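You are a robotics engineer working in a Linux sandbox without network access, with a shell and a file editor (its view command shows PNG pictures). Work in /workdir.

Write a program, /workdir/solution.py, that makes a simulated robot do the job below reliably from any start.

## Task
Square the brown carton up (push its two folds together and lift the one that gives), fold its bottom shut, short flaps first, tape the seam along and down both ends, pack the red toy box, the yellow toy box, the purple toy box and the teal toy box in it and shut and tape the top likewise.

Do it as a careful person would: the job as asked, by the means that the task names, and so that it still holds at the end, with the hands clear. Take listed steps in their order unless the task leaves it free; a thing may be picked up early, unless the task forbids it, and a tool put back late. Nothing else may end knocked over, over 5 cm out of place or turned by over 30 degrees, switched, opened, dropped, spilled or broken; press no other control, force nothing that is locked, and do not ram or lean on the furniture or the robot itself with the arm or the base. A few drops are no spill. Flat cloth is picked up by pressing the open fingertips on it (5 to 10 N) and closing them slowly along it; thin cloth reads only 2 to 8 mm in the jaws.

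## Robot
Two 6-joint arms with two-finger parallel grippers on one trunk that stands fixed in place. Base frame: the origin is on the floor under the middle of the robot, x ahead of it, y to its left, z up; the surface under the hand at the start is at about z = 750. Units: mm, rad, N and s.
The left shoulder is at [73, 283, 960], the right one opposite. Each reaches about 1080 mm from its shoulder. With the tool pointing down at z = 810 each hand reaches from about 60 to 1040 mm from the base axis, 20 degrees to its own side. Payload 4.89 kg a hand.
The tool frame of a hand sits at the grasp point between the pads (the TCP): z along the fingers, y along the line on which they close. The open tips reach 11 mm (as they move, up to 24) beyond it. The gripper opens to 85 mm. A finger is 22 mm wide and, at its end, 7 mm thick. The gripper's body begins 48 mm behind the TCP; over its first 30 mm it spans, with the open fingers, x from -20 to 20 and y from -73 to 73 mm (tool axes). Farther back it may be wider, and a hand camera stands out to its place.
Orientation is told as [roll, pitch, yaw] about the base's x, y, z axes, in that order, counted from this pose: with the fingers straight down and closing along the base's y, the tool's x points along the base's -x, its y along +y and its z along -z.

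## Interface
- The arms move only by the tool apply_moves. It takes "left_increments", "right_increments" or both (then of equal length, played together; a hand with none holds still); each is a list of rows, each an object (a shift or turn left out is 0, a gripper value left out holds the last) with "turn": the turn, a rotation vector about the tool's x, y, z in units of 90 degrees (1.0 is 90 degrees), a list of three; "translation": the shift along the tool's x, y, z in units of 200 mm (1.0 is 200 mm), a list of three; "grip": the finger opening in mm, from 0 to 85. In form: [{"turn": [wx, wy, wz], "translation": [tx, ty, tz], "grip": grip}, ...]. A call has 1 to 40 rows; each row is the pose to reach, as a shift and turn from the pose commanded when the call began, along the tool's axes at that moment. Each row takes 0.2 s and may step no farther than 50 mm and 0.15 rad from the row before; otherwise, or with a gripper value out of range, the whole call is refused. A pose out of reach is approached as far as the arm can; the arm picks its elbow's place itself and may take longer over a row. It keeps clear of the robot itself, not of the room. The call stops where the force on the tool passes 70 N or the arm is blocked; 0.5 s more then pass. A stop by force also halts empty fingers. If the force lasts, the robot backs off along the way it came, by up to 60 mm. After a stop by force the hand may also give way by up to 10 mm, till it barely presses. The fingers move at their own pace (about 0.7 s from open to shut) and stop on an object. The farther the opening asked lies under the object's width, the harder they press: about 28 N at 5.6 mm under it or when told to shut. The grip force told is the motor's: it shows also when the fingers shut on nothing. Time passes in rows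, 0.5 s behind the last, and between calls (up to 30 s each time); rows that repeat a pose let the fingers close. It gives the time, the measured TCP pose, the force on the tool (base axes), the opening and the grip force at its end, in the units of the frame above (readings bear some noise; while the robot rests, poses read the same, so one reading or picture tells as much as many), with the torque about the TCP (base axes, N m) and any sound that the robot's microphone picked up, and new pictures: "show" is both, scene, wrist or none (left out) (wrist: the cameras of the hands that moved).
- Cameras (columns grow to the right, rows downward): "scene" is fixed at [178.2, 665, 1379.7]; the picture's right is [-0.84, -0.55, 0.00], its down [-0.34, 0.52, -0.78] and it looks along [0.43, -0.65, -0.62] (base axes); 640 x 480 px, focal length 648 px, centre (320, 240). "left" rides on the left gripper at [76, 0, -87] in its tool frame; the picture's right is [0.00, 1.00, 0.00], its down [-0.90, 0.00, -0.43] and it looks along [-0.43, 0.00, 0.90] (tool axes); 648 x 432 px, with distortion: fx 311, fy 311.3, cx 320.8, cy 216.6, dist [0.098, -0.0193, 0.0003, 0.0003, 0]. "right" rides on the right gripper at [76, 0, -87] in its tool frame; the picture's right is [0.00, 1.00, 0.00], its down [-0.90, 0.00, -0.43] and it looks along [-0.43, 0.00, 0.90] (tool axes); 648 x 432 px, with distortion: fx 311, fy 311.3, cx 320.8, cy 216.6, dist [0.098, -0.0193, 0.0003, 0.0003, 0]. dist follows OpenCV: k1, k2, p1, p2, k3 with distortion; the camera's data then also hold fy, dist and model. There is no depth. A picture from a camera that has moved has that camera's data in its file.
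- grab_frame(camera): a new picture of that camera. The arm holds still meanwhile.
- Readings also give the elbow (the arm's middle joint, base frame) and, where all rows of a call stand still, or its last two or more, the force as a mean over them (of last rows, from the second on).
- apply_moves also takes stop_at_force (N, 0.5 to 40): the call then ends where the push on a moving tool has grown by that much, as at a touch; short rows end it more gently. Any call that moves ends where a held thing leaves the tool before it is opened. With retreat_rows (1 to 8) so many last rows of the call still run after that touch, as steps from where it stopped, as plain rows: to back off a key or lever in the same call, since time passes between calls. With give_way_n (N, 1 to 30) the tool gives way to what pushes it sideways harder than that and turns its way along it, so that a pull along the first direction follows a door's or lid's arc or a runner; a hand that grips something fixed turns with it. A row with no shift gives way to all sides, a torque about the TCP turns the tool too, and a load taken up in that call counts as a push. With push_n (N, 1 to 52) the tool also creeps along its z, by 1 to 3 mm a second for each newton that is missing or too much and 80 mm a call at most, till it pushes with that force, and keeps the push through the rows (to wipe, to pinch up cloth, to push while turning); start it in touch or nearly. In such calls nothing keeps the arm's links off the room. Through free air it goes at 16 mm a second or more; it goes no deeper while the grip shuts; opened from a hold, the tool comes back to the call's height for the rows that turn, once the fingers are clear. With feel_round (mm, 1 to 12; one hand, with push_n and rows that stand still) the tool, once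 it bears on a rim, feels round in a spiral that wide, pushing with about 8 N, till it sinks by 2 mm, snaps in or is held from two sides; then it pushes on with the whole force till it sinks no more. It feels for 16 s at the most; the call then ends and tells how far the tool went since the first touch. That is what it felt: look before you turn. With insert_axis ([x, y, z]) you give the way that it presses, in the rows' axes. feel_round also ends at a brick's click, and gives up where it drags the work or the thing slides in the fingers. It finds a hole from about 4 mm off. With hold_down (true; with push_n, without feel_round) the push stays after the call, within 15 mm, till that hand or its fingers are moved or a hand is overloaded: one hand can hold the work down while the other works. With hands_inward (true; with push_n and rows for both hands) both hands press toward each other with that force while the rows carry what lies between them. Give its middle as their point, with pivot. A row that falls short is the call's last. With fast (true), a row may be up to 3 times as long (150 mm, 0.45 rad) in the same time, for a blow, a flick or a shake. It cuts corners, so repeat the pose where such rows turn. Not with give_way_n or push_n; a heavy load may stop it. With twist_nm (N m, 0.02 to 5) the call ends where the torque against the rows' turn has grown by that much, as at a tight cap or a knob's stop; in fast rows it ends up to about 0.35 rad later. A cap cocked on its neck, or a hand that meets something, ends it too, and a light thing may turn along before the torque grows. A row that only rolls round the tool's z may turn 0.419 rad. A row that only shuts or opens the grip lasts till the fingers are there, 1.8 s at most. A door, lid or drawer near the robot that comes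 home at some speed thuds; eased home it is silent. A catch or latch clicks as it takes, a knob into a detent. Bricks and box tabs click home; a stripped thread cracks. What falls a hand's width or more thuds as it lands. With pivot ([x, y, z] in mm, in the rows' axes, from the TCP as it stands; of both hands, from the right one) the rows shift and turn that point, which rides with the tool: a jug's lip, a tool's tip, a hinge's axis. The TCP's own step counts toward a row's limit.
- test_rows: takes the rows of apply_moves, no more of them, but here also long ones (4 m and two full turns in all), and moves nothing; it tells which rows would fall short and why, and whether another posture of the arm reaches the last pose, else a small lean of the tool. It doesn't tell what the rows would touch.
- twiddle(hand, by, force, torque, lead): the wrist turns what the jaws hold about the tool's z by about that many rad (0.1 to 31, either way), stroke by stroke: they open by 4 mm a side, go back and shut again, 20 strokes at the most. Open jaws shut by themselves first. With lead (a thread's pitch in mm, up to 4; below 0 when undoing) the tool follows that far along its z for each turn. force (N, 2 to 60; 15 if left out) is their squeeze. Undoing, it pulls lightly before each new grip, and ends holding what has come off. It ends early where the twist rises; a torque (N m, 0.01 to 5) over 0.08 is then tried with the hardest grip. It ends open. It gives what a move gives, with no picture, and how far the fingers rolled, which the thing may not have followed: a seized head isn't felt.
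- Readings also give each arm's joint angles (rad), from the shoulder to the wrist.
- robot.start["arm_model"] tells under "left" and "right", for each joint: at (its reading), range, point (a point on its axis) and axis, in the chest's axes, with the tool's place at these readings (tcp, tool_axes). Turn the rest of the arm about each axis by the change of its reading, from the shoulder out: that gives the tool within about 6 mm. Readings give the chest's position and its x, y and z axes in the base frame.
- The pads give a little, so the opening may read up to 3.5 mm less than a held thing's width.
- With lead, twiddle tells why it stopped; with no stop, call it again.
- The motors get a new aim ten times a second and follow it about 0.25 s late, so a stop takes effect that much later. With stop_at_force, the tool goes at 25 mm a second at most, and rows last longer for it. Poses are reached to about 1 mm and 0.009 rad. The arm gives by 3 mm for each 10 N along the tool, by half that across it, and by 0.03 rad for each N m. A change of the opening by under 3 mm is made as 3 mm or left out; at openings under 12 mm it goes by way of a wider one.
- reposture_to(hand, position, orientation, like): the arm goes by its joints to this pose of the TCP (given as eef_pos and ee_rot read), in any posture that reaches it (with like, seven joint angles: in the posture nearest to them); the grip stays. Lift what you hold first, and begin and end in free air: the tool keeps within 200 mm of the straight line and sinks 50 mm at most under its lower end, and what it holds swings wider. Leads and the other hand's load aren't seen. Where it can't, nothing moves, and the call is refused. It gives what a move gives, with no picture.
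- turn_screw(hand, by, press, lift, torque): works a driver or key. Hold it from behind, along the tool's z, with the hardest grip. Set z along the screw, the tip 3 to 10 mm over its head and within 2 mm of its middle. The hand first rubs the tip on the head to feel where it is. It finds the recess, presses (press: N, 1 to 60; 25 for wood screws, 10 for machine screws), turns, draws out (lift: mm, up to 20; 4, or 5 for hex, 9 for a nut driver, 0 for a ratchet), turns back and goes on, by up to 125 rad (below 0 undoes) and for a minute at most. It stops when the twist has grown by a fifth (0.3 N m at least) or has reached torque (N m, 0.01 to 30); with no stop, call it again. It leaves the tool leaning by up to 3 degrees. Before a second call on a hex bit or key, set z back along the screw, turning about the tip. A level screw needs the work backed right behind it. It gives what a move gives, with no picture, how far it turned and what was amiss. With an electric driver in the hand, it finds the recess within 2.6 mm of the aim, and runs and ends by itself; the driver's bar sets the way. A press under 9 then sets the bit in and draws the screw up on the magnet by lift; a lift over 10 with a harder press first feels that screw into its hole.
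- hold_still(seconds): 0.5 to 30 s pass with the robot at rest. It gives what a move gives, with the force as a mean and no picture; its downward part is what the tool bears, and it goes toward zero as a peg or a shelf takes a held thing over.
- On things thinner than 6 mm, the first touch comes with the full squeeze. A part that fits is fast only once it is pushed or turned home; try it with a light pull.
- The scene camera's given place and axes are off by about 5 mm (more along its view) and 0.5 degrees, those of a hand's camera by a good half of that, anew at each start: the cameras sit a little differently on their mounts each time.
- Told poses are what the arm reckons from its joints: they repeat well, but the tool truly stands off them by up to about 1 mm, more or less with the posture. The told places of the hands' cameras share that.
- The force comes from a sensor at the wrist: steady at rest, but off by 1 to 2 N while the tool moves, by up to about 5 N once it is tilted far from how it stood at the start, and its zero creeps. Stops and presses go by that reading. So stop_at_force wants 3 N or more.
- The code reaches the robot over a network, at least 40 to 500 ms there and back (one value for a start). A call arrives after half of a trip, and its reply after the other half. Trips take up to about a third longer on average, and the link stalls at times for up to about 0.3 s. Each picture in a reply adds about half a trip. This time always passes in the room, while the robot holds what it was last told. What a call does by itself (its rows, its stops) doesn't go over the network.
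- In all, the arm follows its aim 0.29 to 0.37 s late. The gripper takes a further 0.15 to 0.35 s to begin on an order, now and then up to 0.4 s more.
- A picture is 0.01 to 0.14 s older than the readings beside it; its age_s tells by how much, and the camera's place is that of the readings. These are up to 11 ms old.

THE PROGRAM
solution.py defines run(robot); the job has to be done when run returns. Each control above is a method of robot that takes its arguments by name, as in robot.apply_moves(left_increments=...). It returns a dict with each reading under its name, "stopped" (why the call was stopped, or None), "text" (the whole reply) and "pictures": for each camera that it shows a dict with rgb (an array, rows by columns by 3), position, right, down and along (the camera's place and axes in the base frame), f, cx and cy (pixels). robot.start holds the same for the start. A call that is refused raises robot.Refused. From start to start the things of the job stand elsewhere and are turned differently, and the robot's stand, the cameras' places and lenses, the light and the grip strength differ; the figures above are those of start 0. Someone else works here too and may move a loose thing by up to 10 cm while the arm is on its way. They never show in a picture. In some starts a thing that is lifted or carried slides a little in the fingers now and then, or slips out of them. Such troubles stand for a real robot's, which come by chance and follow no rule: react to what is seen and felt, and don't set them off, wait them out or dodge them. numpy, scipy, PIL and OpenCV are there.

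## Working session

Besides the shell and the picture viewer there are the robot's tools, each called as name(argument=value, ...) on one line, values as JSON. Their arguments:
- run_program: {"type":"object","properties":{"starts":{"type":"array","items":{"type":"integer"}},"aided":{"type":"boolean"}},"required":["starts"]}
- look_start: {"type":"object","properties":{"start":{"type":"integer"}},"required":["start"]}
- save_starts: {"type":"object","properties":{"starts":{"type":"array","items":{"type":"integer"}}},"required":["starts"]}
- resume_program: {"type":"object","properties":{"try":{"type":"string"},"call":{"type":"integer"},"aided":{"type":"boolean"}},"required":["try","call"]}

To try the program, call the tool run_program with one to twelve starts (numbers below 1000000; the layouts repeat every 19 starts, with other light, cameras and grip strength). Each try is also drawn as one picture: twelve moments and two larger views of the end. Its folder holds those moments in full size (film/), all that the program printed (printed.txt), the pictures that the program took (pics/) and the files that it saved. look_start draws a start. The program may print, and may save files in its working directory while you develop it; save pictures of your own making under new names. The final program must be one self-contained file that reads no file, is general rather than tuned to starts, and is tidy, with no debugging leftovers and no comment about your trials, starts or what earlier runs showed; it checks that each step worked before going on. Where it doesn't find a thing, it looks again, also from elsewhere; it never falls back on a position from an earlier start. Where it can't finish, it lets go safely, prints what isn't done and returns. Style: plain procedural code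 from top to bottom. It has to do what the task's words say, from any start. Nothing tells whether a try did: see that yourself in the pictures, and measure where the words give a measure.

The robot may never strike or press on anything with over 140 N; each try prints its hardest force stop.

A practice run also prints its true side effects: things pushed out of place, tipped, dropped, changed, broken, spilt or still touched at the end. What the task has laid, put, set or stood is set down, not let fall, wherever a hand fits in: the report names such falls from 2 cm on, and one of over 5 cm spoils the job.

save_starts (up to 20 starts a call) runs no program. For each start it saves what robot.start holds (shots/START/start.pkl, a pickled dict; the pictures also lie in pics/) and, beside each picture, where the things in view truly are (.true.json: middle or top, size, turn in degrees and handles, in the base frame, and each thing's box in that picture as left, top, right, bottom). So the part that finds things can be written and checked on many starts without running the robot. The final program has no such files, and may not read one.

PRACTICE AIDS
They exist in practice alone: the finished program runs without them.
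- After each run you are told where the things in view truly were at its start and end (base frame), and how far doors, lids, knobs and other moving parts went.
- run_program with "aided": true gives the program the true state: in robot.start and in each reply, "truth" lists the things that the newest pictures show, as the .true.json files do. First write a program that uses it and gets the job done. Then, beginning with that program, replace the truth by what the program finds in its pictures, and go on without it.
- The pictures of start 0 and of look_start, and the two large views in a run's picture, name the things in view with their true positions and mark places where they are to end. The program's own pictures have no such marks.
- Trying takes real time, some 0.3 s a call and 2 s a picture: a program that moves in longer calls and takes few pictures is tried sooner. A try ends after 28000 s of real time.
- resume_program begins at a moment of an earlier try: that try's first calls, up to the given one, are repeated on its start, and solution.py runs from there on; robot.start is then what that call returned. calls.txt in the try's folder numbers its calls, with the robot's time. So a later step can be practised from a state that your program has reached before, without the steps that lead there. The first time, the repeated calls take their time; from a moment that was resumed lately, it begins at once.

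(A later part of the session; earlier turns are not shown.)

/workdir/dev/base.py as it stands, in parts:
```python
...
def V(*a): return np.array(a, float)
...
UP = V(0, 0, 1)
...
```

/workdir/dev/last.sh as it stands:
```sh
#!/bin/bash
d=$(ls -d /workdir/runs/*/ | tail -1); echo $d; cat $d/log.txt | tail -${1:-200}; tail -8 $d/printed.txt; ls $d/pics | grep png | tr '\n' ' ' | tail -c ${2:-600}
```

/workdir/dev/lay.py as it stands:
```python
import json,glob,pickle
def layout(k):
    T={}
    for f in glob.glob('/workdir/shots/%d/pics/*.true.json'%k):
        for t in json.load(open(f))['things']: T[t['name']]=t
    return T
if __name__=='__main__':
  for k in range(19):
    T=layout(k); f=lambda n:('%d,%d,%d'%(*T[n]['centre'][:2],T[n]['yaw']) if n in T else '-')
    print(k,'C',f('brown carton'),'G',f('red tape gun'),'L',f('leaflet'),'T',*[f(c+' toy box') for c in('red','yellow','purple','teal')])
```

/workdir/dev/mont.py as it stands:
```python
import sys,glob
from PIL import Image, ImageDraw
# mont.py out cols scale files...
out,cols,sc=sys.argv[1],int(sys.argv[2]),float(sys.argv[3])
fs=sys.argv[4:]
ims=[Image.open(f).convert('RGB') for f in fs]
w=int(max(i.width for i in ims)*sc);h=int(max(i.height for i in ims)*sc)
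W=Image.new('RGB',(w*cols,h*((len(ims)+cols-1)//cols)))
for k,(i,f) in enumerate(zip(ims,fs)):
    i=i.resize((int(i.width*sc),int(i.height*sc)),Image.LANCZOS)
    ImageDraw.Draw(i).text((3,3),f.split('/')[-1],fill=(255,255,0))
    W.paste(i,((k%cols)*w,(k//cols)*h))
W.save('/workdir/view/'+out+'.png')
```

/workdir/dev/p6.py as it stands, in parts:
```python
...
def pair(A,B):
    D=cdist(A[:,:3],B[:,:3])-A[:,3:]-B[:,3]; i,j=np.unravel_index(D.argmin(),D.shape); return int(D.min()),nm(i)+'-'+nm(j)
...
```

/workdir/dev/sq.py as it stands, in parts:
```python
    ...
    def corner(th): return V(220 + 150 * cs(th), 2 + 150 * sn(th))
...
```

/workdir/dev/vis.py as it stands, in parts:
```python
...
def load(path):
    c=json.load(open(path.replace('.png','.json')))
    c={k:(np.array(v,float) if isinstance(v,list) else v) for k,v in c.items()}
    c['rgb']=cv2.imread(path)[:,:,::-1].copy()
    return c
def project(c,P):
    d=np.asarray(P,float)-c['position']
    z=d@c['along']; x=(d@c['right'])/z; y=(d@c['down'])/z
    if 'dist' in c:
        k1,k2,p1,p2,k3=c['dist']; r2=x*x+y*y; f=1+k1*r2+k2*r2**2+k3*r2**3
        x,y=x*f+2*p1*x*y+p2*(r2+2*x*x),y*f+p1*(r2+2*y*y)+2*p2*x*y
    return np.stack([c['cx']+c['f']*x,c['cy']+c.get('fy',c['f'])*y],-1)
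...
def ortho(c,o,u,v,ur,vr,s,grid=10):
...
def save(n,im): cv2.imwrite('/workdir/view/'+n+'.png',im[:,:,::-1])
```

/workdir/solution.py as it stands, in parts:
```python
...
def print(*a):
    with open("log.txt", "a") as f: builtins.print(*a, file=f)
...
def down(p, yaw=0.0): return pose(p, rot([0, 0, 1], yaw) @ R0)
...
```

```bash
cd /workdir; for r in 011 012 013 014; do echo == $r; sed -n '/^def run/,$p' runs/${r}_start1/solution.py | cut -c1-200; done; cut -c1-190 runs/012_start1/log.txt | head -40; cut -c1-190 runs/013_start1/log.txt | head -20
```

```text
== 011
def run(robot):
    begin(robot)
    F = V(487, -50, 750); e = V(0, -1, 0)
    h = square_up(F, e)
    move(right=S["cmd"]["right"], rest=38, show="both"); angles()
== 012
def run(robot):
    begin(robot)
    e = V(0, -1, 0); h = np.cross(UP, e); W = 45
    S["cmd"]["right"] = shifted(S["cmd"]["right"], -4.5 * UP)
    def vee(th, dz=0):
        c0 = S["truth"]["brown carton"]["centre"]; F = V(488, c0[1] + 110, 750)
        tau = 25
        M = frame(-e * sn(tau) - UP * cs(tau), x=-h)
        c = V(220 + 150 * cs(th), 6 + 150 * sn(th)); ey = np.sign(M[:, 1] @ -e) * W / 2
        back = W * cs(25) + W * sn(25) * np.tan(np.radians(np.clip(90 - th, 0, 25)))
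        return tip_pose(F + e * (c[0] - back + 1) + UP * (c[1] + dz), M, W, ey=ey)
    snap("scene"); snap("right"); angles()
    th = 90
    for peak, wait in ((112, 0), (112, 25), (122, 0), (122, 25), (130, 0), (130, 25)):
        move(right=[vee(t, -4 if t < 110 else -1) for t in np.linspace(th, peak, 9)], step=10, tag="to %d wait %d" % (peak, wait), show="both", rest=2); angles()
        if wait: note(robot.hold_still(seconds=wait)); S["n"] += 1; report("held", ["right"])
        move(right=[vee(t, 3) for t in np.linspace(peak, 50, 14)], step=10, tag="back", show="both", rest=2); angles()
        th = min(90, S["truth"]["brown carton left wall"]["now"])
        move(right=[vee(50, 50), shifted(vee(th, 30), 10 * e), shifted(vee(th, 3), 10 * e), vee(th, 3)], quiet=True)
== 013
def run(robot):
    begin(robot)
    e = V(0, -1, 0); h = np.cross(UP, e); W = 45
    S["cmd"]["right"] = shifted(S["cmd"]["right"], -4.5 * UP)
    def vee(th, dz=0):
        c0 = S["truth"]["brown carton"]["centre"]; F = V(488, c0[1] + 110, 750)
        tau = 25
        M = frame(-e * sn(tau) - UP * cs(tau), x=-h)
        c = V(220 + 150 * cs(th), 6 + 150 * sn(th)); ey = np.sign(M[:, 1] @ -e) * W / 2
        back = W * cs(25) + W * sn(25) * np.tan(np.radians(np.clip(90 - th, 0, 25)))
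        return tip_pose(F + e * (c[0] - back + 1) + UP * (c[1] + dz), M, W, ey=ey)
    snap("scene"); snap("right"); angles()
    move(right=[vee(t, -8 if t < 115 else -5) for t in np.linspace(90, 122, 9)], step=10, tag="to 122", show="both", rest=2); angles()
    move(right=[vee(t, -3) for t in np.linspace(122, 130, 4)], step=10, tag="to 130", show="both", rest=2); angles()
    move(right=[vee(t, -3) for t in np.linspace(130, 140, 8)], step=10, tag="to 140", show="both", stop_at_force=6); angles()
    for t in (125, 115, 105, 95, 85, 75):
        move(right=[vee(t+5, 0), vee(t, 0)], step=10, tag="back %d" % t, show="both", rest=2); angles()
    move(right=[shifted(S["cmd"]["right"], 80 * UP)], step=10, tag="off", show="both", rest=2); angles()
    note(robot.hold_still(seconds=30)); snap("scene"); snap("right"); angles()
== 014
def run(robot):
    begin(robot)
    e = V(0, -1, 0)
    for k in range(5):
        move(right=[shifted(S["cmd"]["right"], 8 * UP + 12 * e)], step=5, tag="off", show="both", rest=2); angles()
    move(right=[shifted(S["cmd"]["right"], 50 * UP + 20 * e)], step=5, tag="off", show="both", rest=2); angles()
    note(robot.hold_still(seconds=30)); snap("scene"); snap("right"); angles()
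      bB=0 fB=0 lB=0 rB=0 bT=0 fT=0 rT=0 bW=89 lW=90 rW=90 ([488.0, -299.0, 752.0], -90.0, 0, '')
#3 t=44.0 to 112 wait 0 (cont) | R 488,-342,903 e0.0/0.0 F-0.3,-1.4,1.1 w44.8 STOP: stopped in row 10 (right hand): the held thing left the tool; the commanded pose is now the measured one
#4 t=45.6 to 112 wait 0 | R 488,-342,905 e1.0/0.3 F-0.8,-1.2,0.6 w44.5
      bB=0 fB=0 lB=0 rB=0 bT=0 fT=0 lT=0 rT=0 bW=67 lW=112 rW=112 ([489.0, -293.0, 752.0], -90.0, 0, '')
#5 t=52.6 back | R 488,-480,884 e0.3/0.2 F-1.0,-0.1,-0.1 w44.5
      bB=0 fB=0 lB=0 rB=0 bT=0 fT=0 lT=0 rT=0 bW=128 lW=51 rW=51 ([489.0, -251.0, 752.0], -90.0, 0, '')
#7 t=59.6 to 112 wait 25 | R 488,-289,904 e0.3/0.1 F-0.2,-0.9,-0.3 w44.5
      bB=0 fB=0 lB=0 rB=0 bT=0 fT=0 lT=0 rT=0 bW=118 lW=61 rW=61 ([487.0, -121.0, 752.0], -90.0, 0, '')
#8 t=85.7 held | R 488,-289,904 e0.3/0.1 F-0.6,-0.9,-0.4 w44.5
#10 t=95.7 back | R 488,-308,884 e0.4/0.1 F-0.5,-0.6,-0.3 w44.5
      bB=0 fB=0 lB=0 rB=0 bT=0 fT=0? lT=0 rT=0 bW=122 lW=57 rW=57 ([491.0, -18.0, 752.0], -91.0, 0, '')
#12 t=104.2 to 122 wait 0 | R 487,-16,894 e1.3/0.1 F-0.7,-1.2,2.3 w44.8
      bB=0 fB=0 lB=1 rB=0 bT=0 fT=0? lT=2 rT=0 bW=57 lW=122 rW=122 ([488.0, 17.0, 752.0], -91.0, 0, '')
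#13 t=111.4 back | R 488,-171,885 e0.7/0.1 F-0.6,-0.6,0.0 w44.5
      bB=0 fB=0 lB=1 rB=0 bT=0 fT=0? lT=1 rT=0 bW=128 lW=51 rW=51 ([489.0, 42.0, 752.0], -91.0, 0, '')
#15 t=120.0 to 122 wait 25 | R 490,16,907 e0.0/0.0 F-2.7,-56.4,14.4 w38.8 TXT: right hand out of reach, approached as far as the arm can: row 25 (row 25: the arm would meet the other arm; sh
      bB=0 fB=0 lB=1 rB=0 bT=0 fT=0? lT=2 rT=0 bW=68 lW=111 rW=111 ([490.0, 74.0, 752.0], -91.0, 0, '')
#16 t=146.1 held | R 490,16,907 e0.1/0.0 F-2.7,-56.0,14.1 w38.8
#17 t=147.2 back | R 490,16,907 e0.0/0.0 F-2.7,-55.9,14.1 w38.8 TXT: right hand out of reach, approached as far as the arm can: row 1 (row 1: the arm would meet the other arm; short by 10.0 
      bB=0 fB=0 lB=1 rB=0 bT=0 fT=0? lT=2 rT=0 bW=68 lW=111 rW=111 ([490.0, 74.0, 752.0], -91.0, 0, '')
#19 t=151.7 to 130 wait 0 | R 487,6,910 e0.0/0.0 F-1.8,-41.8,7.2 w42.2 TXT: right hand out of reach, approached as far as the arm can: row 4 (row 4: the arm would meet the other arm; short b
      bB=0 fB=0 lB=1 rB=0 bT=0 fT=0? lT=1 rT=0 bW=126 lW=54 rW=54 ([490.0, 118.0, 752.0], -91.0, 0, '')
#20 t=153.1 back | R 487,6,909 e0.0/0.0 F-1.7,-42.1,7.5 w42.2 TXT: right hand out of reach, approached as far as the arm can: row 1 (row 1: the arm would meet the other arm; short by 9.0 mm 
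      bB=0 fB=0 lB=1 rB=0 bT=0 fT=0? lT=1 rT=0 bW=126 lW=54 rW=54 ([490.0, 118.0, 752.0], -91.0, 0, '')
#22 t=158.4 to 130 wait 25 | R 488,7,904 e0.0/0.0 F0.2,-41.9,-9.2 w40.7 TXT: right hand out of reach, approached as far as the arm can: row 11 (row 11: the arm would meet the other arm; shor
      bB=0 fB=0 lB=1 rB=0 bT=0 fT=0 lT=1 rT=0? bW=138 lW=41 rW=41 ([490.0, 121.0, 752.0], -91.0, 0, '')
#23 t=184.5 held | R 488,7,904 e0.1/0.1 F0.0,-41.6,-9.4 w40.7
#24 t=185.6 back | R 488,7,904 e0.0/0.0 F0.3,-41.8,-9.3 w40.7 TXT: right hand out of reach, approached as far as the arm can: row 1 (row 1: the arm would meet the other arm; short by 9.0 mm 
      bB=0 fB=0 lB=1 rB=0 bT=0 fT=0 lT=1 rT=0? bW=138 lW=41 rW=41 ([490.0, 121.0, 752.0], -91.0, 0, '')
      bB=0 fB=0 lB=0 rB=0 bT=0 fT=0 rT=0 bW=89 lW=90 rW=90 ([488.0, -299.0, 752.0], -90.0, 0, '')
#3 t=43.1 to 122 (cont) | R 488,-392,916 e0.0/0.0 F-1.0,-1.5,2.9 w46.4 STOP: stopped in row 3 (right hand): the held thing left the tool; the commanded pose is now the measured one
#4 t=45.3 to 122 (cont) | R 489,-378,914 e0.0/0.0 F-0.6,-0.9,5.5 w45.6 STOP: stopped in row 3 (right hand): the held thing left the tool; the commanded pose is now the measured one
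#5 t=50.0 to 122 | R 488,-320,887 e1.7/0.1 F-0.6,-1.3,0.5 w45.2
      bB=0 fB=0 lB=0 rB=0 bT=0 fT=0 lT=0 rT=0 bW=53 lW=126 rW=126 ([489.0, -295.0, 752.0], -90.0, 0, '')
#6 t=52.4 to 130 | R 488,-299,876 e2.2/0.1 F-0.5,-1.1,0.5 w45.2
      bB=0 fB=0 lB=0 rB=0 bT=0 fT=0? lT=0 rT=0 bW=46 lW=134 rW=134 ([489.0, -286.0, 752.0], -90.0, 0, '')
#7 t=54.6 to 140 | R 488,-287,874 e0.0/0.0 F0.0,0.0,0.9 w45.6 STOP: stopped in row 4 (right hand): touch
      bB=0 fB=0 lB=0 rB=0 bT=0 fT=0? lT=0 rT=0 bW=45 lW=134 rW=134 ([489.0, -272.0, 752.0], -90.0, 0, '')
#8 t=57.0 back 125 | R 488,-286,889 e0.7/0.1 F-1.0,0.0,0.7 w45.6
      bB=0 fB=0 lB=0 rB=0 bT=0 fT=0? lT=0 rT=0 bW=55 lW=125 rW=125 ([489.0, -258.0, 752.0], -90.0, 0, '')
#9 t=59.2 back 115 | R 488,-294,902 e0.4/0.1 F-0.7,-0.4,-0.3 w45.2
      bB=0 fB=0 lB=0 rB=0 bT=0 fT=0? lT=0 rT=0 bW=64 lW=115 rW=115 ([489.0, -249.0, 752.0], -90.0, 0, '')
#10 t=61.4 back 105 | R 488,-310,911 e0.5/0.1 F-0.6,-1.0,0.0 w45.2
      bB=0 fB=0 lB=0 rB=0 bT=0 fT=0? lT=0 rT=0 bW=73 lW=106 rW=106 ([489.0, -247.0, 752.0], -90.0, 0, '')
#11 t=63.8 back 95 | R 488,-334,916 e0.3/0.1 F-0.5,-0.6,0.0 w45.2
      bB=0 fB=0 lB=0 rB=0 bT=0 fT=0? lT=0 rT=0 bW=83 lW=96 rW=96 ([489.0, -247.0, 752.0], -90.0, 0, '')
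#12 t=66.2 back 85 | R 488,-359,916 e0.8/0.3 F0.1,-0.3,2.0 w45.6
      bB=0 fB=0 lB=0 rB=0 bT=0 fT=0 lT=0 rT=0 bW=93 lW=86 rW=86 ([489.0, -247.0, 752.0], -90.0, 0, '')
#13 t=68.6 back 75 | R 488,-381,913 e2.1/0.2 F-2.2,-1.8,5.7 w46.0
```

```bash
mkdir -p /workdir/src && cd /workdir/src && cat > a_geo.py <<'E'
"""Square up a flat carton, tape its bottom, pack four toy boxes and tape its top.

Lengths are in mm and angles in degrees. Poses are 4 x 4 matrices in the base frame.
The carton's frame sits in the middle of its walls: x along the seam, from the left
end to the right one, y away from the robot, z up.
"""
import itertools

import cv2
import numpy as np
from scipy.optimize import minimize
from scipy.spatial import ConvexHull
from scipy.spatial.distance import cdist
from scipy.spatial.transform import Rotation

HANDS = ("left", "right")
X, Y, Z = np.eye(3)
TABLE = 750.0
TOOL_DOWN = np.diag([-1.0, 1.0, -1.0])

state = {}


class Trouble(Exception):
    """A step did not work."""


# ---------------------------------------------------------------- geometry

def vec(*parts):
    return np.array(parts, float)


def unit(v):
    return np.asarray(v, float) / np.linalg.norm(v)


def cos(angle):
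    return np.cos(np.radians(angle))


def sin(angle):
    return np.sin(np.radians(angle))


def heading(angle):
    return vec(cos(angle), sin(angle), 0)


def bearing(v):
    return np.degrees(np.arctan2(v[1], v[0]))


def rot(axis, angle):
    return Rotation.from_rotvec(unit(axis) * np.radians(angle)).as_matrix()


def pose(point=(0, 0, 0), axes=np.eye(3)):
    result = np.eye(4)
    result[:3, :3] = axes
    result[:3, 3] = point
    return result


def placed(x, y, z, yaw):
    return pose((x, y, z), rot(Z, yaw))


def axes_from(z, x):
    """Axes with the given z, and with x as near to the given one as can be."""
    z = unit(z)
    x = unit(x - z * (x @ z))
    return np.column_stack([x, np.cross(z, x), z])


def shifted(start, shift):
    return pose(start[:3, 3] + shift, start[:3, :3])


def carried(frame, points):
    return np.asarray(points, float) @ frame[:3, :3].T + frame[:3, 3]


def apart(a, b):
    """Distance and angle between two poses."""
    angle = Rotation.from_matrix(a[:3, :3].T @ b[:3, :3]).magnitude()
    return np.linalg.norm(b[:3, 3] - a[:3, 3]), np.degrees(angle)


def between(a, b, part):
    turn = Rotation.from_matrix(a[:3, :3].T @ b[:3, :3]).as_rotvec()
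    axes = a[:3, :3] @ Rotation.from_rotvec(part * turn).as_matrix()
    return pose(a[:3, 3] + part * (b[:3, 3] - a[:3, 3]), axes)


def leaning(toward, tilt, camera):
    """Axes of a tool that points down, its wrist tilted toward one side."""
    return axes_from(-Z * cos(tilt) - toward * sin(tilt), camera)


def tip_reach(opening):
    return np.sqrt(57.0 ** 2 - (opening / 2 - 6) ** 2) - 32.8


def touching(point, normal, axes, opening=0, finger=0):
    """Tool pose in which a fingertip meets a surface; finger -1 or 1 names one of the open pair."""
    half = vec(11, 3.5 if finger else 7, 0)
    middle = vec(0, finger * (opening / 2 + 3.5), tip_reach(opening))
    return pose(point - axes @ (middle - half * np.clip(4 * normal @ axes, -1, 1)), axes)


# ---------------------------------------------------------------- moving

def measured(hand):
    reply = state["reply"]
    return pose(reply[hand + "_eef_pos"], Rotation.from_euler("xyz", reply[hand + "_ee_rot"]).as_matrix() @ TOOL_DOWN)


def force(hand):
    reply = state["reply"]
    return np.array(reply.get(hand + "_mean force") or reply[hand + "_contact_force"], float)


def opening(hand):
    return state["reply"][hand + "_grip_width"]


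def rows_through(ways, step, turn):
    """Cuts the hands' lists of poses into short rows that keep in step with each other."""
    legs = max(len(way) for way in ways.values())
    ways = {hand: [state[hand]] + way + way[-1:] * (legs - len(way)) for hand, way in ways.items()}
    rows = []
    for leg in range(legs):
        spans = [apart(way[leg], way[leg + 1]) for way in ways.values()]
        count = max(1, int(np.ceil(max(max(d / step, a / turn) for d, a in spans) - 1e-6)))
        for i in range(1, count + 1):
            rows.append({hand: between(way[leg], way[leg + 1], i / count) for hand, way in ways.items()})
    return rows


def increment(hand, target, grip):
    change = np.linalg.inv(state[hand]) @ target
    row = {"translation": (change[:3, 3] / 200).tolist(),
           "turn": (Rotation.from_matrix(change[:3, :3]).as_rotvec() / (np.pi / 2)).tolist()}
    return row if grip is None else dict(row, grip=float(grip))


def move(left=None, right=None, grips=(None, None), step=40.0, turn=7.5, rest=0, **options):
    """Leads the hands through poses (one or a list for each) and tells whether a touch ended it."""
    tag = options.pop("tag", "")  #D
    grips = dict(zip(HANDS, grips))
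    ways = {}
    for hand, way in zip(HANDS, (left, right)):
        if way is not None or grips[hand] is not None:
            ways[hand] = way if isinstance(way, list) else [state[hand] if way is None else way]
    rows = rows_through(ways, step, turn)
    rows += rows[-1:] * rest
    for _ in range(30):
        count = min(len(rows), 40, int(160 / turn))
        calls = {hand + "_increments": [increment(hand, row[hand], grips[hand]) for row in rows[:count]] for hand in ways}
        reply = state["reply"] = state["robot"].apply_moves(**calls, **options)
        state["heard"] += reply["text"].partition("heard: ")[2].split("\n")[0] + " "
        state.update(rows[count - 1])
        stopped = reply["stopped"] or ""
        if stopped or "out of reach" in reply["text"]:
            state.update({hand: measured(hand) for hand in (HANDS if "measured one" in stopped else ways)})
        report(tag, ways, count == len(rows))  #D
        if "left the tool" in stopped:
            rows = rows[min(int(stopped.split("row ")[1].split()[0].strip(":")), count) - 1:]
            rows = rows_through({hand: [rows[0][hand]] for hand in ways}, step, turn) + rows[1:]
        elif stopped and "as was asked" in stopped:
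            return True
        elif stopped or "out of reach" in reply["text"]:
            raise Trouble("an arm could not go its way")
        else:
            rows = rows[count:]
            if not rows:
                return False
    raise Trouble("an arm kept stopping")


def move_both(frame, pairs, **options):
    """Leads both hands through pairs of poses that are given in a thing's frame."""
    return move([frame @ pair[0] for pair in pairs], [frame @ pair[1] for pair in pairs], **options)


def raised(target, height):
    return shifted(target, Z * max(0, height - target[2, 3]))


def travel(left=None, right=None, height=1070, **options):
    """Goes up, across and down."""
    ways = [None if target is None else [raised(state[hand], height), raised(target, height), target]
            for hand, target in zip(HANDS, (left, right))]
    return move(*ways, **options)


E
cat > d_act.py <<'E'
# ---------------------------------------------------------------- squaring up

SLIDE = 140.0


def top_fold(angle):
    """Where the right fold is, seen from the left one, when the short walls stand at this angle."""
    return vec(220 + 150 * cos(angle), 0, 2 + 150 * sin(angle))


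def backstop(shift, angle=0):
    tilt = max(0, angle - 68)
    axes = leaning(-X, tilt, -X)
    return pose(vec(shift - 1, 0, 2 + 22 * sin(tilt)) - axes @ vec(-11, 0, 24), axes)


def fold_pusher(angle, squeeze=0, lift=0):
    fold = top_fold(angle)
    slope = np.degrees(np.arctan2(fold[2], fold[0])) + lift
    point = vec(-1, 0, 3) + (np.linalg.norm(fold) + 2 - squeeze) * vec(cos(slope), 0, sin(slope))
    axes = leaning(-X, slope, X)
    return pose(point - axes @ vec(-11, 0, 19), axes)


def corner_fork(angle, shift, rise=0):
    """The half open fingers set astride the upper right corner."""
    axes = leaning(X, min(25, (180 - angle) * 0.3), -Y)
    back = 45 * cos(25) + 45 * sin(25) * np.tan(np.radians(np.clip(90 - angle, 0, 25)))
    point = top_fold(angle) + vec(shift - back, 0, 1 + rise)
    return pose(point - axes @ vec(0, -np.sign(axes[0, 1]) * 22.5, tip_reach(45)), axes)


def pop_open(fold):
    """Pushes the two folds together, lifts the right one and creases the tube; fold: the left fold's frame."""
    left, right = shifted(backstop(0), -6 * X), shifted(fold_pusher(0), 6 * X)
    travel(fold @ shifted(left, 50 * Z), fold @ shifted(right, 50 * Z), grips=(0, 0), tag="over folds")
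    move_both(fold, [(left, right)], step=8, tag="down")
    move_both(fold, [(backstop(0), fold_pusher(0, 6))], step=4, tag="in")
    lifts = [fold_pusher(2, 8, 4), fold_pusher(2, 20, 8.5), fold_pusher(2, 22, 10), fold_pusher(45)]
    move(right=[fold @ p for p in lifts], step=4, tag="pop")
    angles = (52, 60, 68, 75, 82, 90, 80, 68, 55, 42, 28)
    move_both(fold, [(backstop(0, a), fold_pusher(a)) for a in angles], step=14, tag="crease")
    move(right=[fold @ shifted(fold_pusher(28), 8 * X), fold @ shifted(fold_pusher(28), vec(8, 0, 70))], tag="off")


def bend_square(fold):
    """Bends the tube over to the left, so far that it springs back to square."""
    move(right=fold @ corner_fork(28, 14, 70), grips=(None, 45), tag="fork over")
    move(right=[fold @ corner_fork(28, 14), fold @ corner_fork(28, 0)], step=10, tag="fork")
    pairs = []
    for angle in np.linspace(28, 104, 11)[1:]:
        shift = min(SLIDE, 160 * (cos(28) - cos(angle)))
        pairs.append((backstop(shift, angle), corner_fork(angle, shift, np.interp(angle, (75, 90), (1, -1)))))
    move_both(fold, pairs, step=8, tag="to 104"); peek()  #D
    move_both(fold, pairs, step=8)  #F
    away = shifted(pairs[-1][0], vec(-40, 0, 45))
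    move(left=[fold @ away, fold @ shifted(away, vec(-130, 0, 160))], step=25, tag="left away")
    move(right=[fold @ corner_fork(a, SLIDE, -1) for a in (110, 116, 122, 127, 131, 133)], step=8, rest=2, tag="over"); peek()  #D
    back = [corner_fork(a, SLIDE, 4 + (133 - a) / 4) for a in (133, 122, 111, 100, 90)]
    move(right=[fold @ p for p in back + [corner_fork(90, SLIDE + 30, 90)]], step=10, tag="back"); peek()  #D


# ---------------------------------------------------------------- turning the carton

def clamp(roll, half):
    """Both hands with a fingertip on the middle of each end wall, rolled about the seam's direction."""
    turn = pose(axes=rot(X, -roll))
    return [turn @ touching(side * half * X, side * X, leaning(side * X, 47, -Y)) for side in (-1, 1)]


def turn_carton(start, end, first_roll, last_roll):
    """Carries the carton between the fingertips; a quarter roll brings its near side to the top."""
    wide = clamp(first_roll, 135)
    travel(*[start @ shifted(p, 60 * Z) for p in clamp(first_roll, 150)], grips=(0, 0), tag="beside")
    move_both(start, [wide, clamp(first_roll, 119)], step=12, tag="near")
    move_both(start, [clamp(first_roll, 109)], step=4, rest=2, tag="squeeze"); peek()  #D
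    ways = [[], []]
    for part in np.linspace(0, 1, 10):
        frame = between(start, end, part)
        angle = part * (last_roll - first_roll)
        if last_roll != first_roll:
            frame[2, 3] = TABLE + (start[2, 3] - TABLE) * cos(angle) + (end[2, 3] - TABLE) * sin(angle)
        for way, p in zip(ways, clamp(first_roll + angle, 109)):
            way.append(shifted(frame, 10 * Z) @ p)
    move(*ways, step=15, turn=5, tag="turn")
    move_both(shifted(end, -1 * Z), [clamp(last_roll, 109)], step=4, rest=2, tag="set down")
    move_both(end, [clamp(last_roll, 118)], step=5, tag="loose")
    move_both(end, [clamp(last_roll, 145), [shifted(p, 100 * Z) for p in clamp(last_roll / 2, 165)]], step=25, tag="free"); peek()  #D


# ---------------------------------------------------------------- folding the flaps

def on_flap(out, offset, angle, radius, axes, opening=0, finger=0, clear=0):
    """A fingertip on the outer face of the flap that stands on the side `out`, folded by angle."""
    hinge = out * 111.5 + 47 * Z if out[0] else out * 76.5 + 50.5 * Z
    normal = out * cos(angle) + Z * sin(angle)
    point = hinge + offset + radius * (Z * cos(angle) - out * sin(angle)) + (1.5 + clear) * normal
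    return touching(point, normal, axes, opening, finger)


def fold_flaps(box):
    """Folds both short flaps in, then both long ones, which keep the short ones down."""
    upright = leaning(X, 0, -Y)
    from_left, from_right = leaning(-X, 25, -Y), leaning(X, 25, -Y)

    def left_short(angle, clear=0):
        return on_flap(-X, -20 * Y, angle, np.interp(angle, (0, 90), (56, 65.5)), upright, 85, -np.sign(upright[0, 1]), clear)

    def right_short(angle, clear=0):
        return on_flap(X, 36 * Y, angle, 44, from_right, clear=clear)

    def far_long(angle, clear=0):
        return on_flap(Y, 72 * X, angle, 50, from_right, clear=clear)

    def near_long(angle, clear=0):
        return on_flap(-Y, -30 * X, angle, 50, from_left, clear=clear)

    travel(box @ shifted(left_short(0, 16), 45 * Z), box @ shifted(right_short(0, 16), 55 * Z), grips=(85, 0), tag="over short")
    move_both(box, [(left_short(0, 16), right_short(0, 16))], step=15, tag="down")
    pairs = [(left_short(a), right_short(min(92, 1.5 * a))) for a in np.linspace(0, 90, 13)]
    move_both(box, pairs, step=10, rest=2, tag="short"); peek()  #D
    lifted = shifted(right_short(92), vec(25, 0, 110))
    move(right=[box @ p for p in (lifted, shifted(far_long(0, 14), 55 * Z), far_long(0, 14))], step=20, tag="to far"); peek()  #D
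    move(right=[box @ far_long(a) for a in np.linspace(0, 62, 7)], step=10, rest=2, tag="far"); peek()  #D
    lifted = shifted(left_short(90), 110 * Z)
    move(left=box @ lifted, step=15, tag="left up"); peek()  #D
    move(box @ shifted(near_long(0, 14), 55 * Z), box @ far_long(80), grips=(0, None), step=20, tag="to near")
    move(left=box @ near_long(0, 14), step=15, tag="down")
    move_both(box, [(near_long(a), far_long(max(80, a))) for a in np.linspace(0, 91, 10)], step=10, rest=2, tag="near"); peek()  #D
    pairs = [(near_long(a), far_long(a)) for a in (75, 60, 45, 30)]
    move_both(box, pairs + [[shifted(p, 80 * Z) for p in pairs[-1]]], step=15, tag="let go"); peek()  #D


E
cat > z_dev.py <<'E'


# ---- development only
import builtins
np.set_printoptions(precision=1, suppress=True, linewidth=200)
def log(*a):
    with open("log.txt", "a") as f: builtins.print(*a, file=f)
TRUTH = {}
class Counted:
    def __init__(s, robot): s.r = robot; s.n = 0; s.start = robot.start; s.Refused = robot.Refused; s.note(robot.start)
    def note(s, r):
        for t in r.get("truth") or []: TRUTH[t["name"]] = dict(t, at=s.n)
    def __getattr__(s, name):
        def call(**k):
            s.n += 1; r = getattr(s.r, name)(**k); s.note(r); return r
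        return call
def begin(robot):
    state.update(robot=Counted(robot), reply=robot.start, heard="")
    state.update({h: measured(h) for h in HANDS})
def report(tag, hands=HANDS, last=True):
    r = state["reply"]
    known = ("time", "left_", "right_", "chest", "pictures", "truth", "left joints", "right joints", "stopped in", "hardest press", "stops so far")
    extra = [l for l in r["text"].split("\n") if l and not l.startswith(known)]
    if not (last or extra or r["stopped"]): return
    s = "#%d t%.0f %s" % (state["robot"].n, r["time"], tag)
    f = lambda v, p="%.0f": ",".join(p % x for x in v)
    for h in hands:
        M = measured(h); d, a = apart(M, state[h])
        s += " | %s %s%s F%s w%.0f" % (h[0].upper(), f(M[:3, 3]), " e%.0f/%.1f" % (d, a) if d > 2 or a > 0.8 else "", f(force(h), "%.1f"), opening(h))
    if r["stopped"]: s += " STOP " + str(r["stopped"]).replace("the force on the tool changed by as much as was asked", "touch").replace("stopped in ", "").replace("the commanded pose is now the measured one", "[sync]")[:150]
    if extra: s += " TXT " + " / ".join(extra)[:300]
    log(s)
def peek(*cams):
    if not state.get("peek", True): return
    n0 = state["robot"].n
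    for c in cams or ("scene", "left", "right"): state["robot"].grab_frame(camera=c)
    s = " ".join("%s%s=%d" % (n.split()[2][0], n.split()[3][0].upper(), t["now"]) for n, t in sorted(TRUTH.items(), key=lambda k: k[0].split()[::-1]) if "now" in t and t["at"] > n0 and (abs(t["now"]) > 2 or "wall" in n))
    log("      ", s, true_box(n0))
def true_box(n0=-1):
    """middle of the walls and yaw, from whatever walls were seen"""
    W = {n.split()[2]: np.array(t["centre"]) for n, t in TRUTH.items() if n.endswith("wall") and t["at"] > n0}
    c = TRUTH.get("brown carton")
    if c and c["at"] > n0: W["front"] = np.array(c["centre"])
    for a, b in (("left", "right"), ("front", "back")):
        if a in W and b in W: return (W[a] + W[b]) / 2, c and c["yaw"], c and c["tilt"]
    return W
def true_pose(name, z=None):
    t = TRUTH[name]; return placed(t["centre"][0], t["centre"][1], z or t["centre"][2], t["yaw"])
E
cat > build.py <<'E'
import sys,re
# build.py dev main.py | build.py final
mode=sys.argv[1]; import glob,os
os.chdir('/workdir/src')
parts=sorted(glob.glob('[a-h]_*.py'))
if mode=='dev': parts+=['z_dev.py']+sys.argv[2:]
out=[]
for p in parts:
    for l in open(p).read().split('\n')[:-1]:
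        if mode=='final':
            l=re.sub(r'; peek\(.*\)  #D$','',l)
            if l.endswith('#D'): continue
            l=re.sub(r', tag=("[^"]*"|tag)','',l)
        out.append(l)
open('/workdir/solution.py','w').write('\n'.join(out)+'\n')
compile(open('/workdir/solution.py').read(),'s','exec'); print('ok',len(out))
E
sed -i '/#F$/d' d_act.py
cat > t1.py <<'E'
def run(robot):
    begin(robot)
    c = true_pose("brown carton", TABLE); fold = c @ pose(-110 * X)
    pop_open(fold); peek()
    bend_square(fold)
    p = true_box()[0]
    lying = placed(p[0], p[1], 828, -90); box = placed(500, -190, 876, -130)
    turn_carton(lying, box, -35, 55)
    fold_flaps(box)
E
python3 build.py dev t1.py
```

```text
ok 386
```

run_program(starts=[1], aided=true)

```text
start 1: the program crashed; ended at 78 s after 36 calls; force stops 0; side effects: toy carton right is still touched; toy carton left is still touched; picture: runs/030_start1/film.png
truly, at the start (base frame, mm): brown carton middle [487.0, -160.0, 752.0], turned -90.0 degrees; red toy box middle [440.0, 224.0, 770.0], turned -95.0 degrees; brown carton inside top [442.0, -160.0, 828.0], turned -90.0 degrees; yellow toy box middle [604.0, 19.0, 770.0], turned 106.0 degrees; purple toy box middle [596.0, 206.0, 770.0], turned 90.0 degrees; teal toy box middle [382.0, 90.0, 770.0], turned 116.0 degrees; leaflet middle [821.0, -235.0, 883.0], turned -90.0 degrees; brown carton back top flap middle [576.0, -310.0, 761.0], turned to 0.0 degrees (shut 90.0, open 0.0); brown carton back wall middle [487.0, -310.0, 761.0], turned to 178.0 degrees (shut 90.0, open 0.0); brown carton front top flap middle [576.0, -160.0, 752.0], turned to 0.0 degrees (shut 90.0, open 0.0); brown carton left top flap middle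 [572.0, -125.0, 758.0], turned to 0.0 degrees (shut 90.0, open 0.0); brown carton back bottom flap middle [398.0, -310.0, 761.0], turned to 0.0 degrees (shut 90.0, open 0.0); brown carton left wall middle [487.0, -125.0, 758.0], turned to 2.0 degrees (shut 90.0, open 0.0); red tape gun middle [516.0, -571.0, 779.0], turned 10.0 degrees; brown carton front bottom flap middle [398.0, -160.0, 752.0], turned to 0.0 degrees (shut 90.0, open 0.0); brown carton left bottom flap middle [402.0, -125.0, 758.0], turned to 0.0 degrees (shut 90.0, open 0.0)
truly, at the end (base frame, mm): brown carton middle [440.0, -141.0, 885.0], turned -129.0 degrees; red toy box middle [440.0, 224.0, 770.0], turned -95.0 degrees; yellow toy box middle [604.0, 19.0, 770.0], turned 106.0 degrees; purple toy box middle [596.0, 206.0, 770.0], turned 90.0 degrees; teal toy box middle [382.0, 90.0, 770.0], turned 116.0 degrees; brown carton right wall middle [429.0, -277.0, 886.0], turned to 89.0 degrees (shut 90.0, open 0.0); brown carton left wall middle [570.0, -103.0, 889.0], turned to 89.0 degrees (shut 90.0, open 0.0); brown carton left bottom flap middle [567.0, -103.0, 974.0], turned to 0.0 degrees (shut 90.0, open 0.0); brown carton right bottom flap middle [426.0, -276.0, 971.0], turned to -0.0 degrees (shut 90.0, open 0.0); brown carton right top flap middle [431.0, -277.0, 801.0], turned to -0.0 degrees (shut 90.0, open 0.0); brown carton left top flap middle [572.0, -104.0, 804.0], turned to 0.0 degrees (shut 90.0, open 0.0); brown carton back wall middle [558.0, -239.0, 890.0], turned to 91.0 degrees (shut 90.0, open 0.0); brown carton back bottom flap middle [555.0, -239.0, 979.0], turned to 0.0 degrees (shut 90.0, open 0.0); brown carton front bottom flap middle [437.0, -140.0, 974.0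], turned to 0.1 degrees (shut 90.0, open 0.0); brown carton front top flap middle [443.0, -141.0, 796.0], turned to 0.1 degrees (shut 90.0, open 0.0); leaflet middle [821.0, -235.0, 883.0], turned -90.0 degrees
truly, parts that move: brown carton back top flap turns from 90 (shut) to 0 (open) degrees: 0 at the start, 0 to 0 on the way, 0 at the end; brown carton back wall turns from 90 (shut) to 0 (open) degrees: 178 at the start, 45 to 178 on the way, 91 at the end; brown carton front top flap turns from 90 (shut) to 0 (open) degrees: 0 at the start, 0 to 0.1 on the way, 0.1 at the end; brown carton left top flap turns from 90 (shut) to 0 (open) degrees: 0 at the start, 0 to 0 on the way, 0 at the end; brown carton back bottom flap turns from 90 (shut) to 0 (open) degrees: 0 at the start, 0 to 0 on the way, 0 at the end; brown carton left wall turns from 90 (shut) to 0 (open) degrees: 2 at the start, 2 to 135 on the way, 89 at the end; brown carton front bottom flap turns from 90 (shut) to 0 (open) degrees: 0 at the start, 0 to 0.1 on the way, 0.1 at the end; brown carton left bottom flap turns from 90 (shut) to 0 (open) degrees: 0 at the start, 0 to 0 on the way, 0 at the end
Traceback (most recent call last):
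  File "solution.py", line 385, in run
    turn_carton(lying, box, -35, 55)
    ~~~~~~~~~~~^^^^^^^^^^^^^^^^^^^^^
  File "solution.py", line 281, in turn_carton
    move(*ways, step=15, turn=5, tag="turn")
    ~~~~^^^^^^^^^^^^^^^^^^^^^^^^^^^^^^^^^^^^
  File "solution.py", line 174, in move
    raise Trouble("an arm could not go its way")
<run_path>.Trouble: an arm could not go its way
```

```bash
cd /workdir; dev/last.sh 80 100
```

```text
/workdir/runs/030_start1/
#1 t5 over folds | L 487,-32,826 F0.1,0.4,0.2 w0 | R 486,-438,824 F-0.2,0.1,0.9 w0
#2 t7 down | L 487,-32,776 F0.3,0.2,-0.4 w0 | R 487,-438,774 F0.5,-0.1,1.1 w0
#3 t9 in | L 487,-37,776 F0.3,6.1,0.8 w0 | R 487,-428,774 F0.5,-6.2,0.8 w0
#5 t17 pop | R 487,-383,883 F0.4,-2.6,1.3 w0
#7 t24 crease | L 487,-38,776 F0.2,0.3,-0.3 w0 | R 487,-411,847 F0.9,0.3,1.3 w0
#8 t25 off | R 487,-419,917 F0.6,0.0,0.5 w0
       bW=150 lW=29 rW=29 (array([ 487.5, -226. ,  791. ]), -90.0, 0)
#12 t30 fork over | R 487,-396,904 F-0.4,-0.5,-0.1 w46
#13 t33 fork | R 487,-384,834 e2/0.4 F-0.9,-7.2,2.6 w47
#15 t42 to 104 | L 487,-164,777 e2/0.8 F0.2,5.4,-2.6 w0 | R 487,-364,912 e4/0.4 F-0.3,-6.4,7.0 w48
       bW=72 lW=107 rW=107 (array([ 488.5, -282. ,  828.5]), -90.0, 1)
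#19 t46 left away | L 487,-101,853 F0.7,-1.0,0.6 w0 STOP row 5 (right hand): the held thing left the tool; [sync]
#20 t48 left away | L 486,4,983 F0.3,-1.1,0.2 w0
#21 t52 over | R 487,-294,878 F-0.4,-1.8,4.2 w45
       bW=45 lW=135 rW=135 (array([ 488.5, -242. ,  806.5]), -90.0, 0)
#26 t60 back | R 487,-428,1003 F-1.1,-0.2,-0.3 w45
       bW=94 lW=85 rW=85 (array([ 488.5, -295. ,  828.5]), -90.0, 0)
#30 t65 beside | L 482,-122,897 F0.3,-0.8,1.6 w0 | R 482,-467,897 F-1.9,0.0,-1.3 w0
#31 t68 near | L 482,-154,837 F0.3,-0.4,1.6 w0 | R 482,-436,836 F-1.7,-0.5,-1.2 w0
#32 t70 squeeze | L 482,-161,837 e2/0.2 F-0.1,9.4,1.7 w0 | R 482,-429,837 e3/0.4 F-1.3,-9.9,-1.5 w0
       bW=91 lW=88 rW=88 (array([ 488.5, -295. ,  829. ]), -90.0, 0)
#36 t78 turn | L 590,-92,897 F9.2,7.3,1.0 w0 | R 421,-299,892 F-9.9,-12.2,-2.2 w0 TXT left hand out of reach, approached as far as the arm can: row 28 (row 28: joint 3 at its end (1 is at the shoulder); short by 6.0 mm and 0.07 rad)
    turn_carton(lying, box, -35, 55)
    ~~~~~~~~~~~^^^^^^^^^^^^^^^^^^^^^
  File "solution.py", line 281, in turn_carton
    move(*ways, step=15, turn=5, tag="turn")
    ~~~~^^^^^^^^^^^^^^^^^^^^^^^^^^^^^^^^^^^^
  File "solution.py", line 174, in move
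    raise Trouble("an arm could not go its way")
<run_path>.Trouble: an arm could not go its way
png 030_right.png 034_scene.png 035_left.png 036_right.png 041_scene.png 042_left.png 043_right.png 
```

```bash
cd /workdir/dev; cat > c1.py <<'E'
import numpy as np,cv2,json,glob,pickle
from vis import *
from lay import layout
from base import rot,UP,V
def bal(rgb):
    im=cv2.GaussianBlur(rgb.astype(np.float32),(0,0),0.8); g=im.sum(2)+1
    ch=im/g[...,None]; m=(g>np.percentile(g,35))&(g<740); ref=np.median(ch[m],0)
    for _ in range(3):
        k=m&(np.abs(ch-ref).max(2)<0.02); ref=np.median(ch[k],0)
    lvl=np.median(g[k])/3
    return im/(ref*3)/lvl,ref*3,lvl
st={}
refs=[]
for k in range(19):
    T=layout(k)
    for cam in('scene','left','right'):
        c=load('/workdir/shots/%d/pics/000_%s.png'%(k,cam)); im,ref,lvl=bal(c['rgb']); refs.append(np.r_[ref,lvl])
        seen={t['name'] for t in json.load(open('/workdir/shots/%d/pics/000_%s.true.json'%(k,cam)))['things']}
        hsv=cv2.cvtColor(im.astype(np.float32),cv2.COLOR_RGB2HSV)
        def samp(n,name,pts):
            if n not in seen: return
            t=T[n]; P=np.array(pts,float)@rot(UP,t['yaw']).T+t['centre']; uv=project(c,P).round().astype(int)
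            ok=(uv>=0).all(1)&(uv[:,0]<640)&(uv[:,1]<430)
            if ok.sum()<len(ok)*.7: return
            v=hsv[uv[ok,1],uv[ok,0]].copy(); v[:,0]=(v[:,0]+60)%360-60; v=v[v[:,1]>=np.median(v[:,1])]
            st.setdefault(name,[]).append(np.median(v,0))
        g=lambda xs,ys,z:[(x,y,z) for x in xs for y in ys]
        samp('brown carton','carton',g(range(-80,200,20),range(-100,100,20),10))
        for n in('red','yellow','purple','teal'): samp(n+' toy box',n,g(range(-20,21,8),range(-42,43,6),20))
        samp('red tape gun','handle',g(range(-140,-50,10),(-20,-17,-14),17))
        samp('red tape gun','hub',g(range(15,50,5),range(-5,25,5),29))
        samp('red tape gun','roll',[(31+46*np.cos(a),10+46*np.sin(a),27) for a in np.arange(0,6.2,.3)])
np.set_printoptions(precision=2,suppress=True)
print(np.percentile(refs,[0,10,50,90,100],axis=0).T)
for n,v in st.items(): print(n,len(v),*np.percentile(v,[0,10,50,90,100],axis=0).T)
E
python3 c1.py; cd ..; python3 dev/mont.py a 4 0.5 $(for k in 0 3 6 10 14 16; do echo shots/$k/pics/000_left.png shots/$k/pics/000_right.png; done); python3 -c "
import pickle;s=pickle.load(open('shots/0/start.pkl','rb'));print({k:(v if k!='rgb' else v.shape) for k,v in s['pictures']['left'].items()}); print(s.keys())"
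```

```text
[[  0.93   0.97   1.01   1.04   1.08]
 [  1.01   1.02   1.03   1.04   1.05]
 [  0.88   0.92   0.95   0.99   1.02]
 [ 89.3   96.45 117.99 139.82 149.61]]
carton 22 [29.96 30.56 31.13 31.82 32.62] [0.39 0.4  0.41 0.42 0.43] [0.77 0.83 0.91 1.08 1.1 ]
red 33 [ -1.92   0.49   2.57   3.44 208.29] [0.08 0.5  0.7  0.75 0.82] [0.89 1.01 1.12 1.29 1.37]
yellow 28 [ 42.38  44.43  46.57  47.89 205.71] [0.29 0.47 0.78 0.84 0.89] [0.67 1.05 1.31 1.61 1.83]
purple 41 [ 33.84 262.77 264.49 266.23 267.35] [0.09 0.31 0.5  0.58 0.59] [0.71 0.81 0.98 1.2  1.3 ]
teal 34 [ 32.42 184.18 185.38 188.48 220.34] [0.05 0.13 0.59 0.68 0.83] [0.21 0.75 0.83 1.03 1.65]
handle 5 [  1.11   1.58   5.06 158.5  214.33] [0.04 0.11 0.4  0.71 0.73] [0.14 0.37 1.1  1.36 1.44]
hub 9 [-0.09  0.16  3.14 14.47 28.39] [0.17 0.3  0.68 0.72 0.72] [0.84 0.9  1.12 1.19 1.22]
roll 7 [10.68 18.57 29.95 31.46 31.95] [0.58 0.62 0.71 0.74 0.76] [1.01 1.02 1.1  1.18 1.23]
{'position': array([ 624.9,  344.8, 1102.1]), 'right': array([1.3e-03, 1.0e+00, 6.0e-04]), 'down': array([ 0.9023, -0.0014,  0.4311]), 'along': array([ 0.4311, -0.    , -0.9023]), 'f': 311.0, 'cx': 320.8, 'cy': 216.6, 'fy': 311.3, 'dist': array([ 0.098 , -0.0193,  0.0003,  0.0003,  0.    ]), 'model': 'radial', 'age_s': 0.045, 'rgb': (432, 648, 3)}
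dict_keys(['stopped', 'text', 'time', 'left_eef_pos', 'left_ee_rot', 'left_contact_force', 'left_moment', 'left_grip_width', 'left_gripper_force', 'left_joint angles', 'left_elbow', 'right_eef_pos', 'right_ee_rot', 'right_contact_force', 'right_moment', 'right_grip_width', 'right_gripper_force', 'right_joint angles', 'right_elbow', 'chest position', 'chest axes', 'pictures', 'arm_model'])
```

View /workdir/view/a.png

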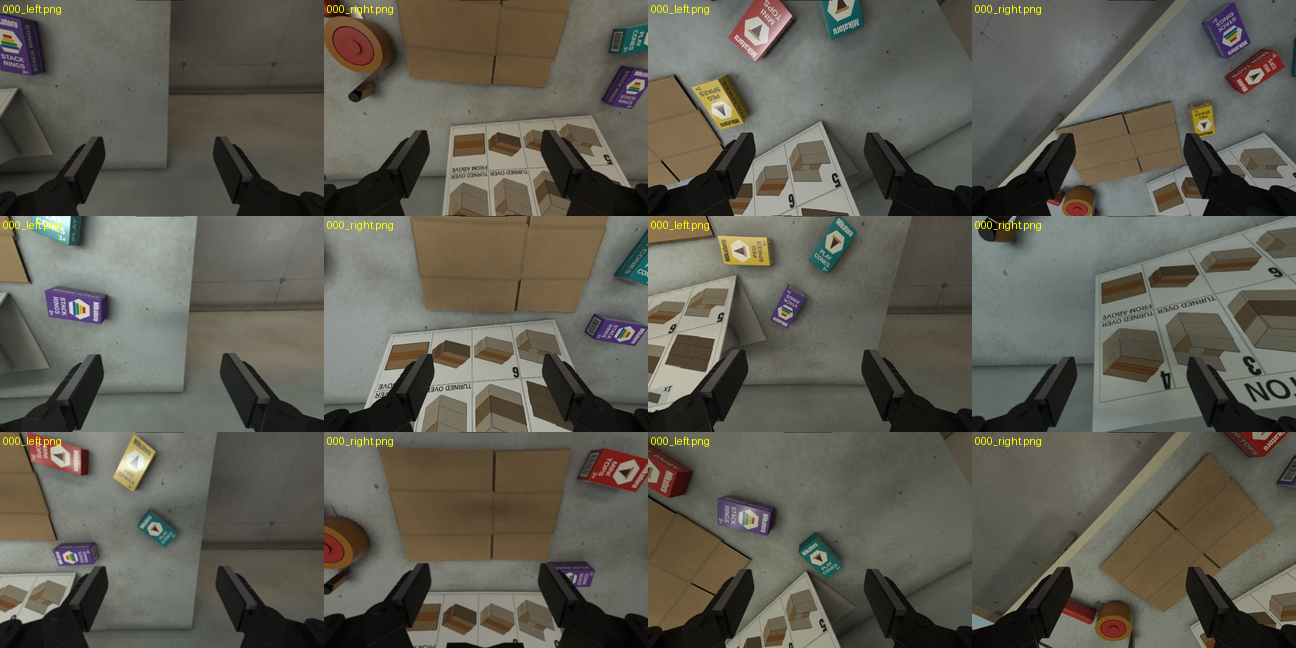

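```bash
cd /workdir/dev; cat > c2.py <<'E'
from vis import *
from base import rot,UP,V,unit
c=load('/workdir/shots/18/pics/000_scene.png'); R=rot(UP,-90); C=V(771,-185,750)
back=R[:,1]; bot=C-back*96; top=C+back*40+UP*265; v=unit(top-bot)
a=ortho(c,bot,R[:,0],v,(-230,230),(-20,320),1.5,grid=50)
c=load('/workdir/runs/008_start6/pics/005_left.png')
c=load('/workdir/shots/0/pics/000_right.png'); R=rot(UP,10)
b=ortho(c,V(516,-571,806),R[:,0],R[:,1],(-170,170),(-85,85),2,grid=20)
c=load('/workdir/shots/7/pics/000_scene.png')
d=ortho(c,V(466,-471,796),R[:,0],R[:,1],(-170,170),(-42,43),2,grid=20)
save('a',np.hstack([a,np.vstack([b,d])]))
E
python3 c2.py
```

```text
(no output)
```

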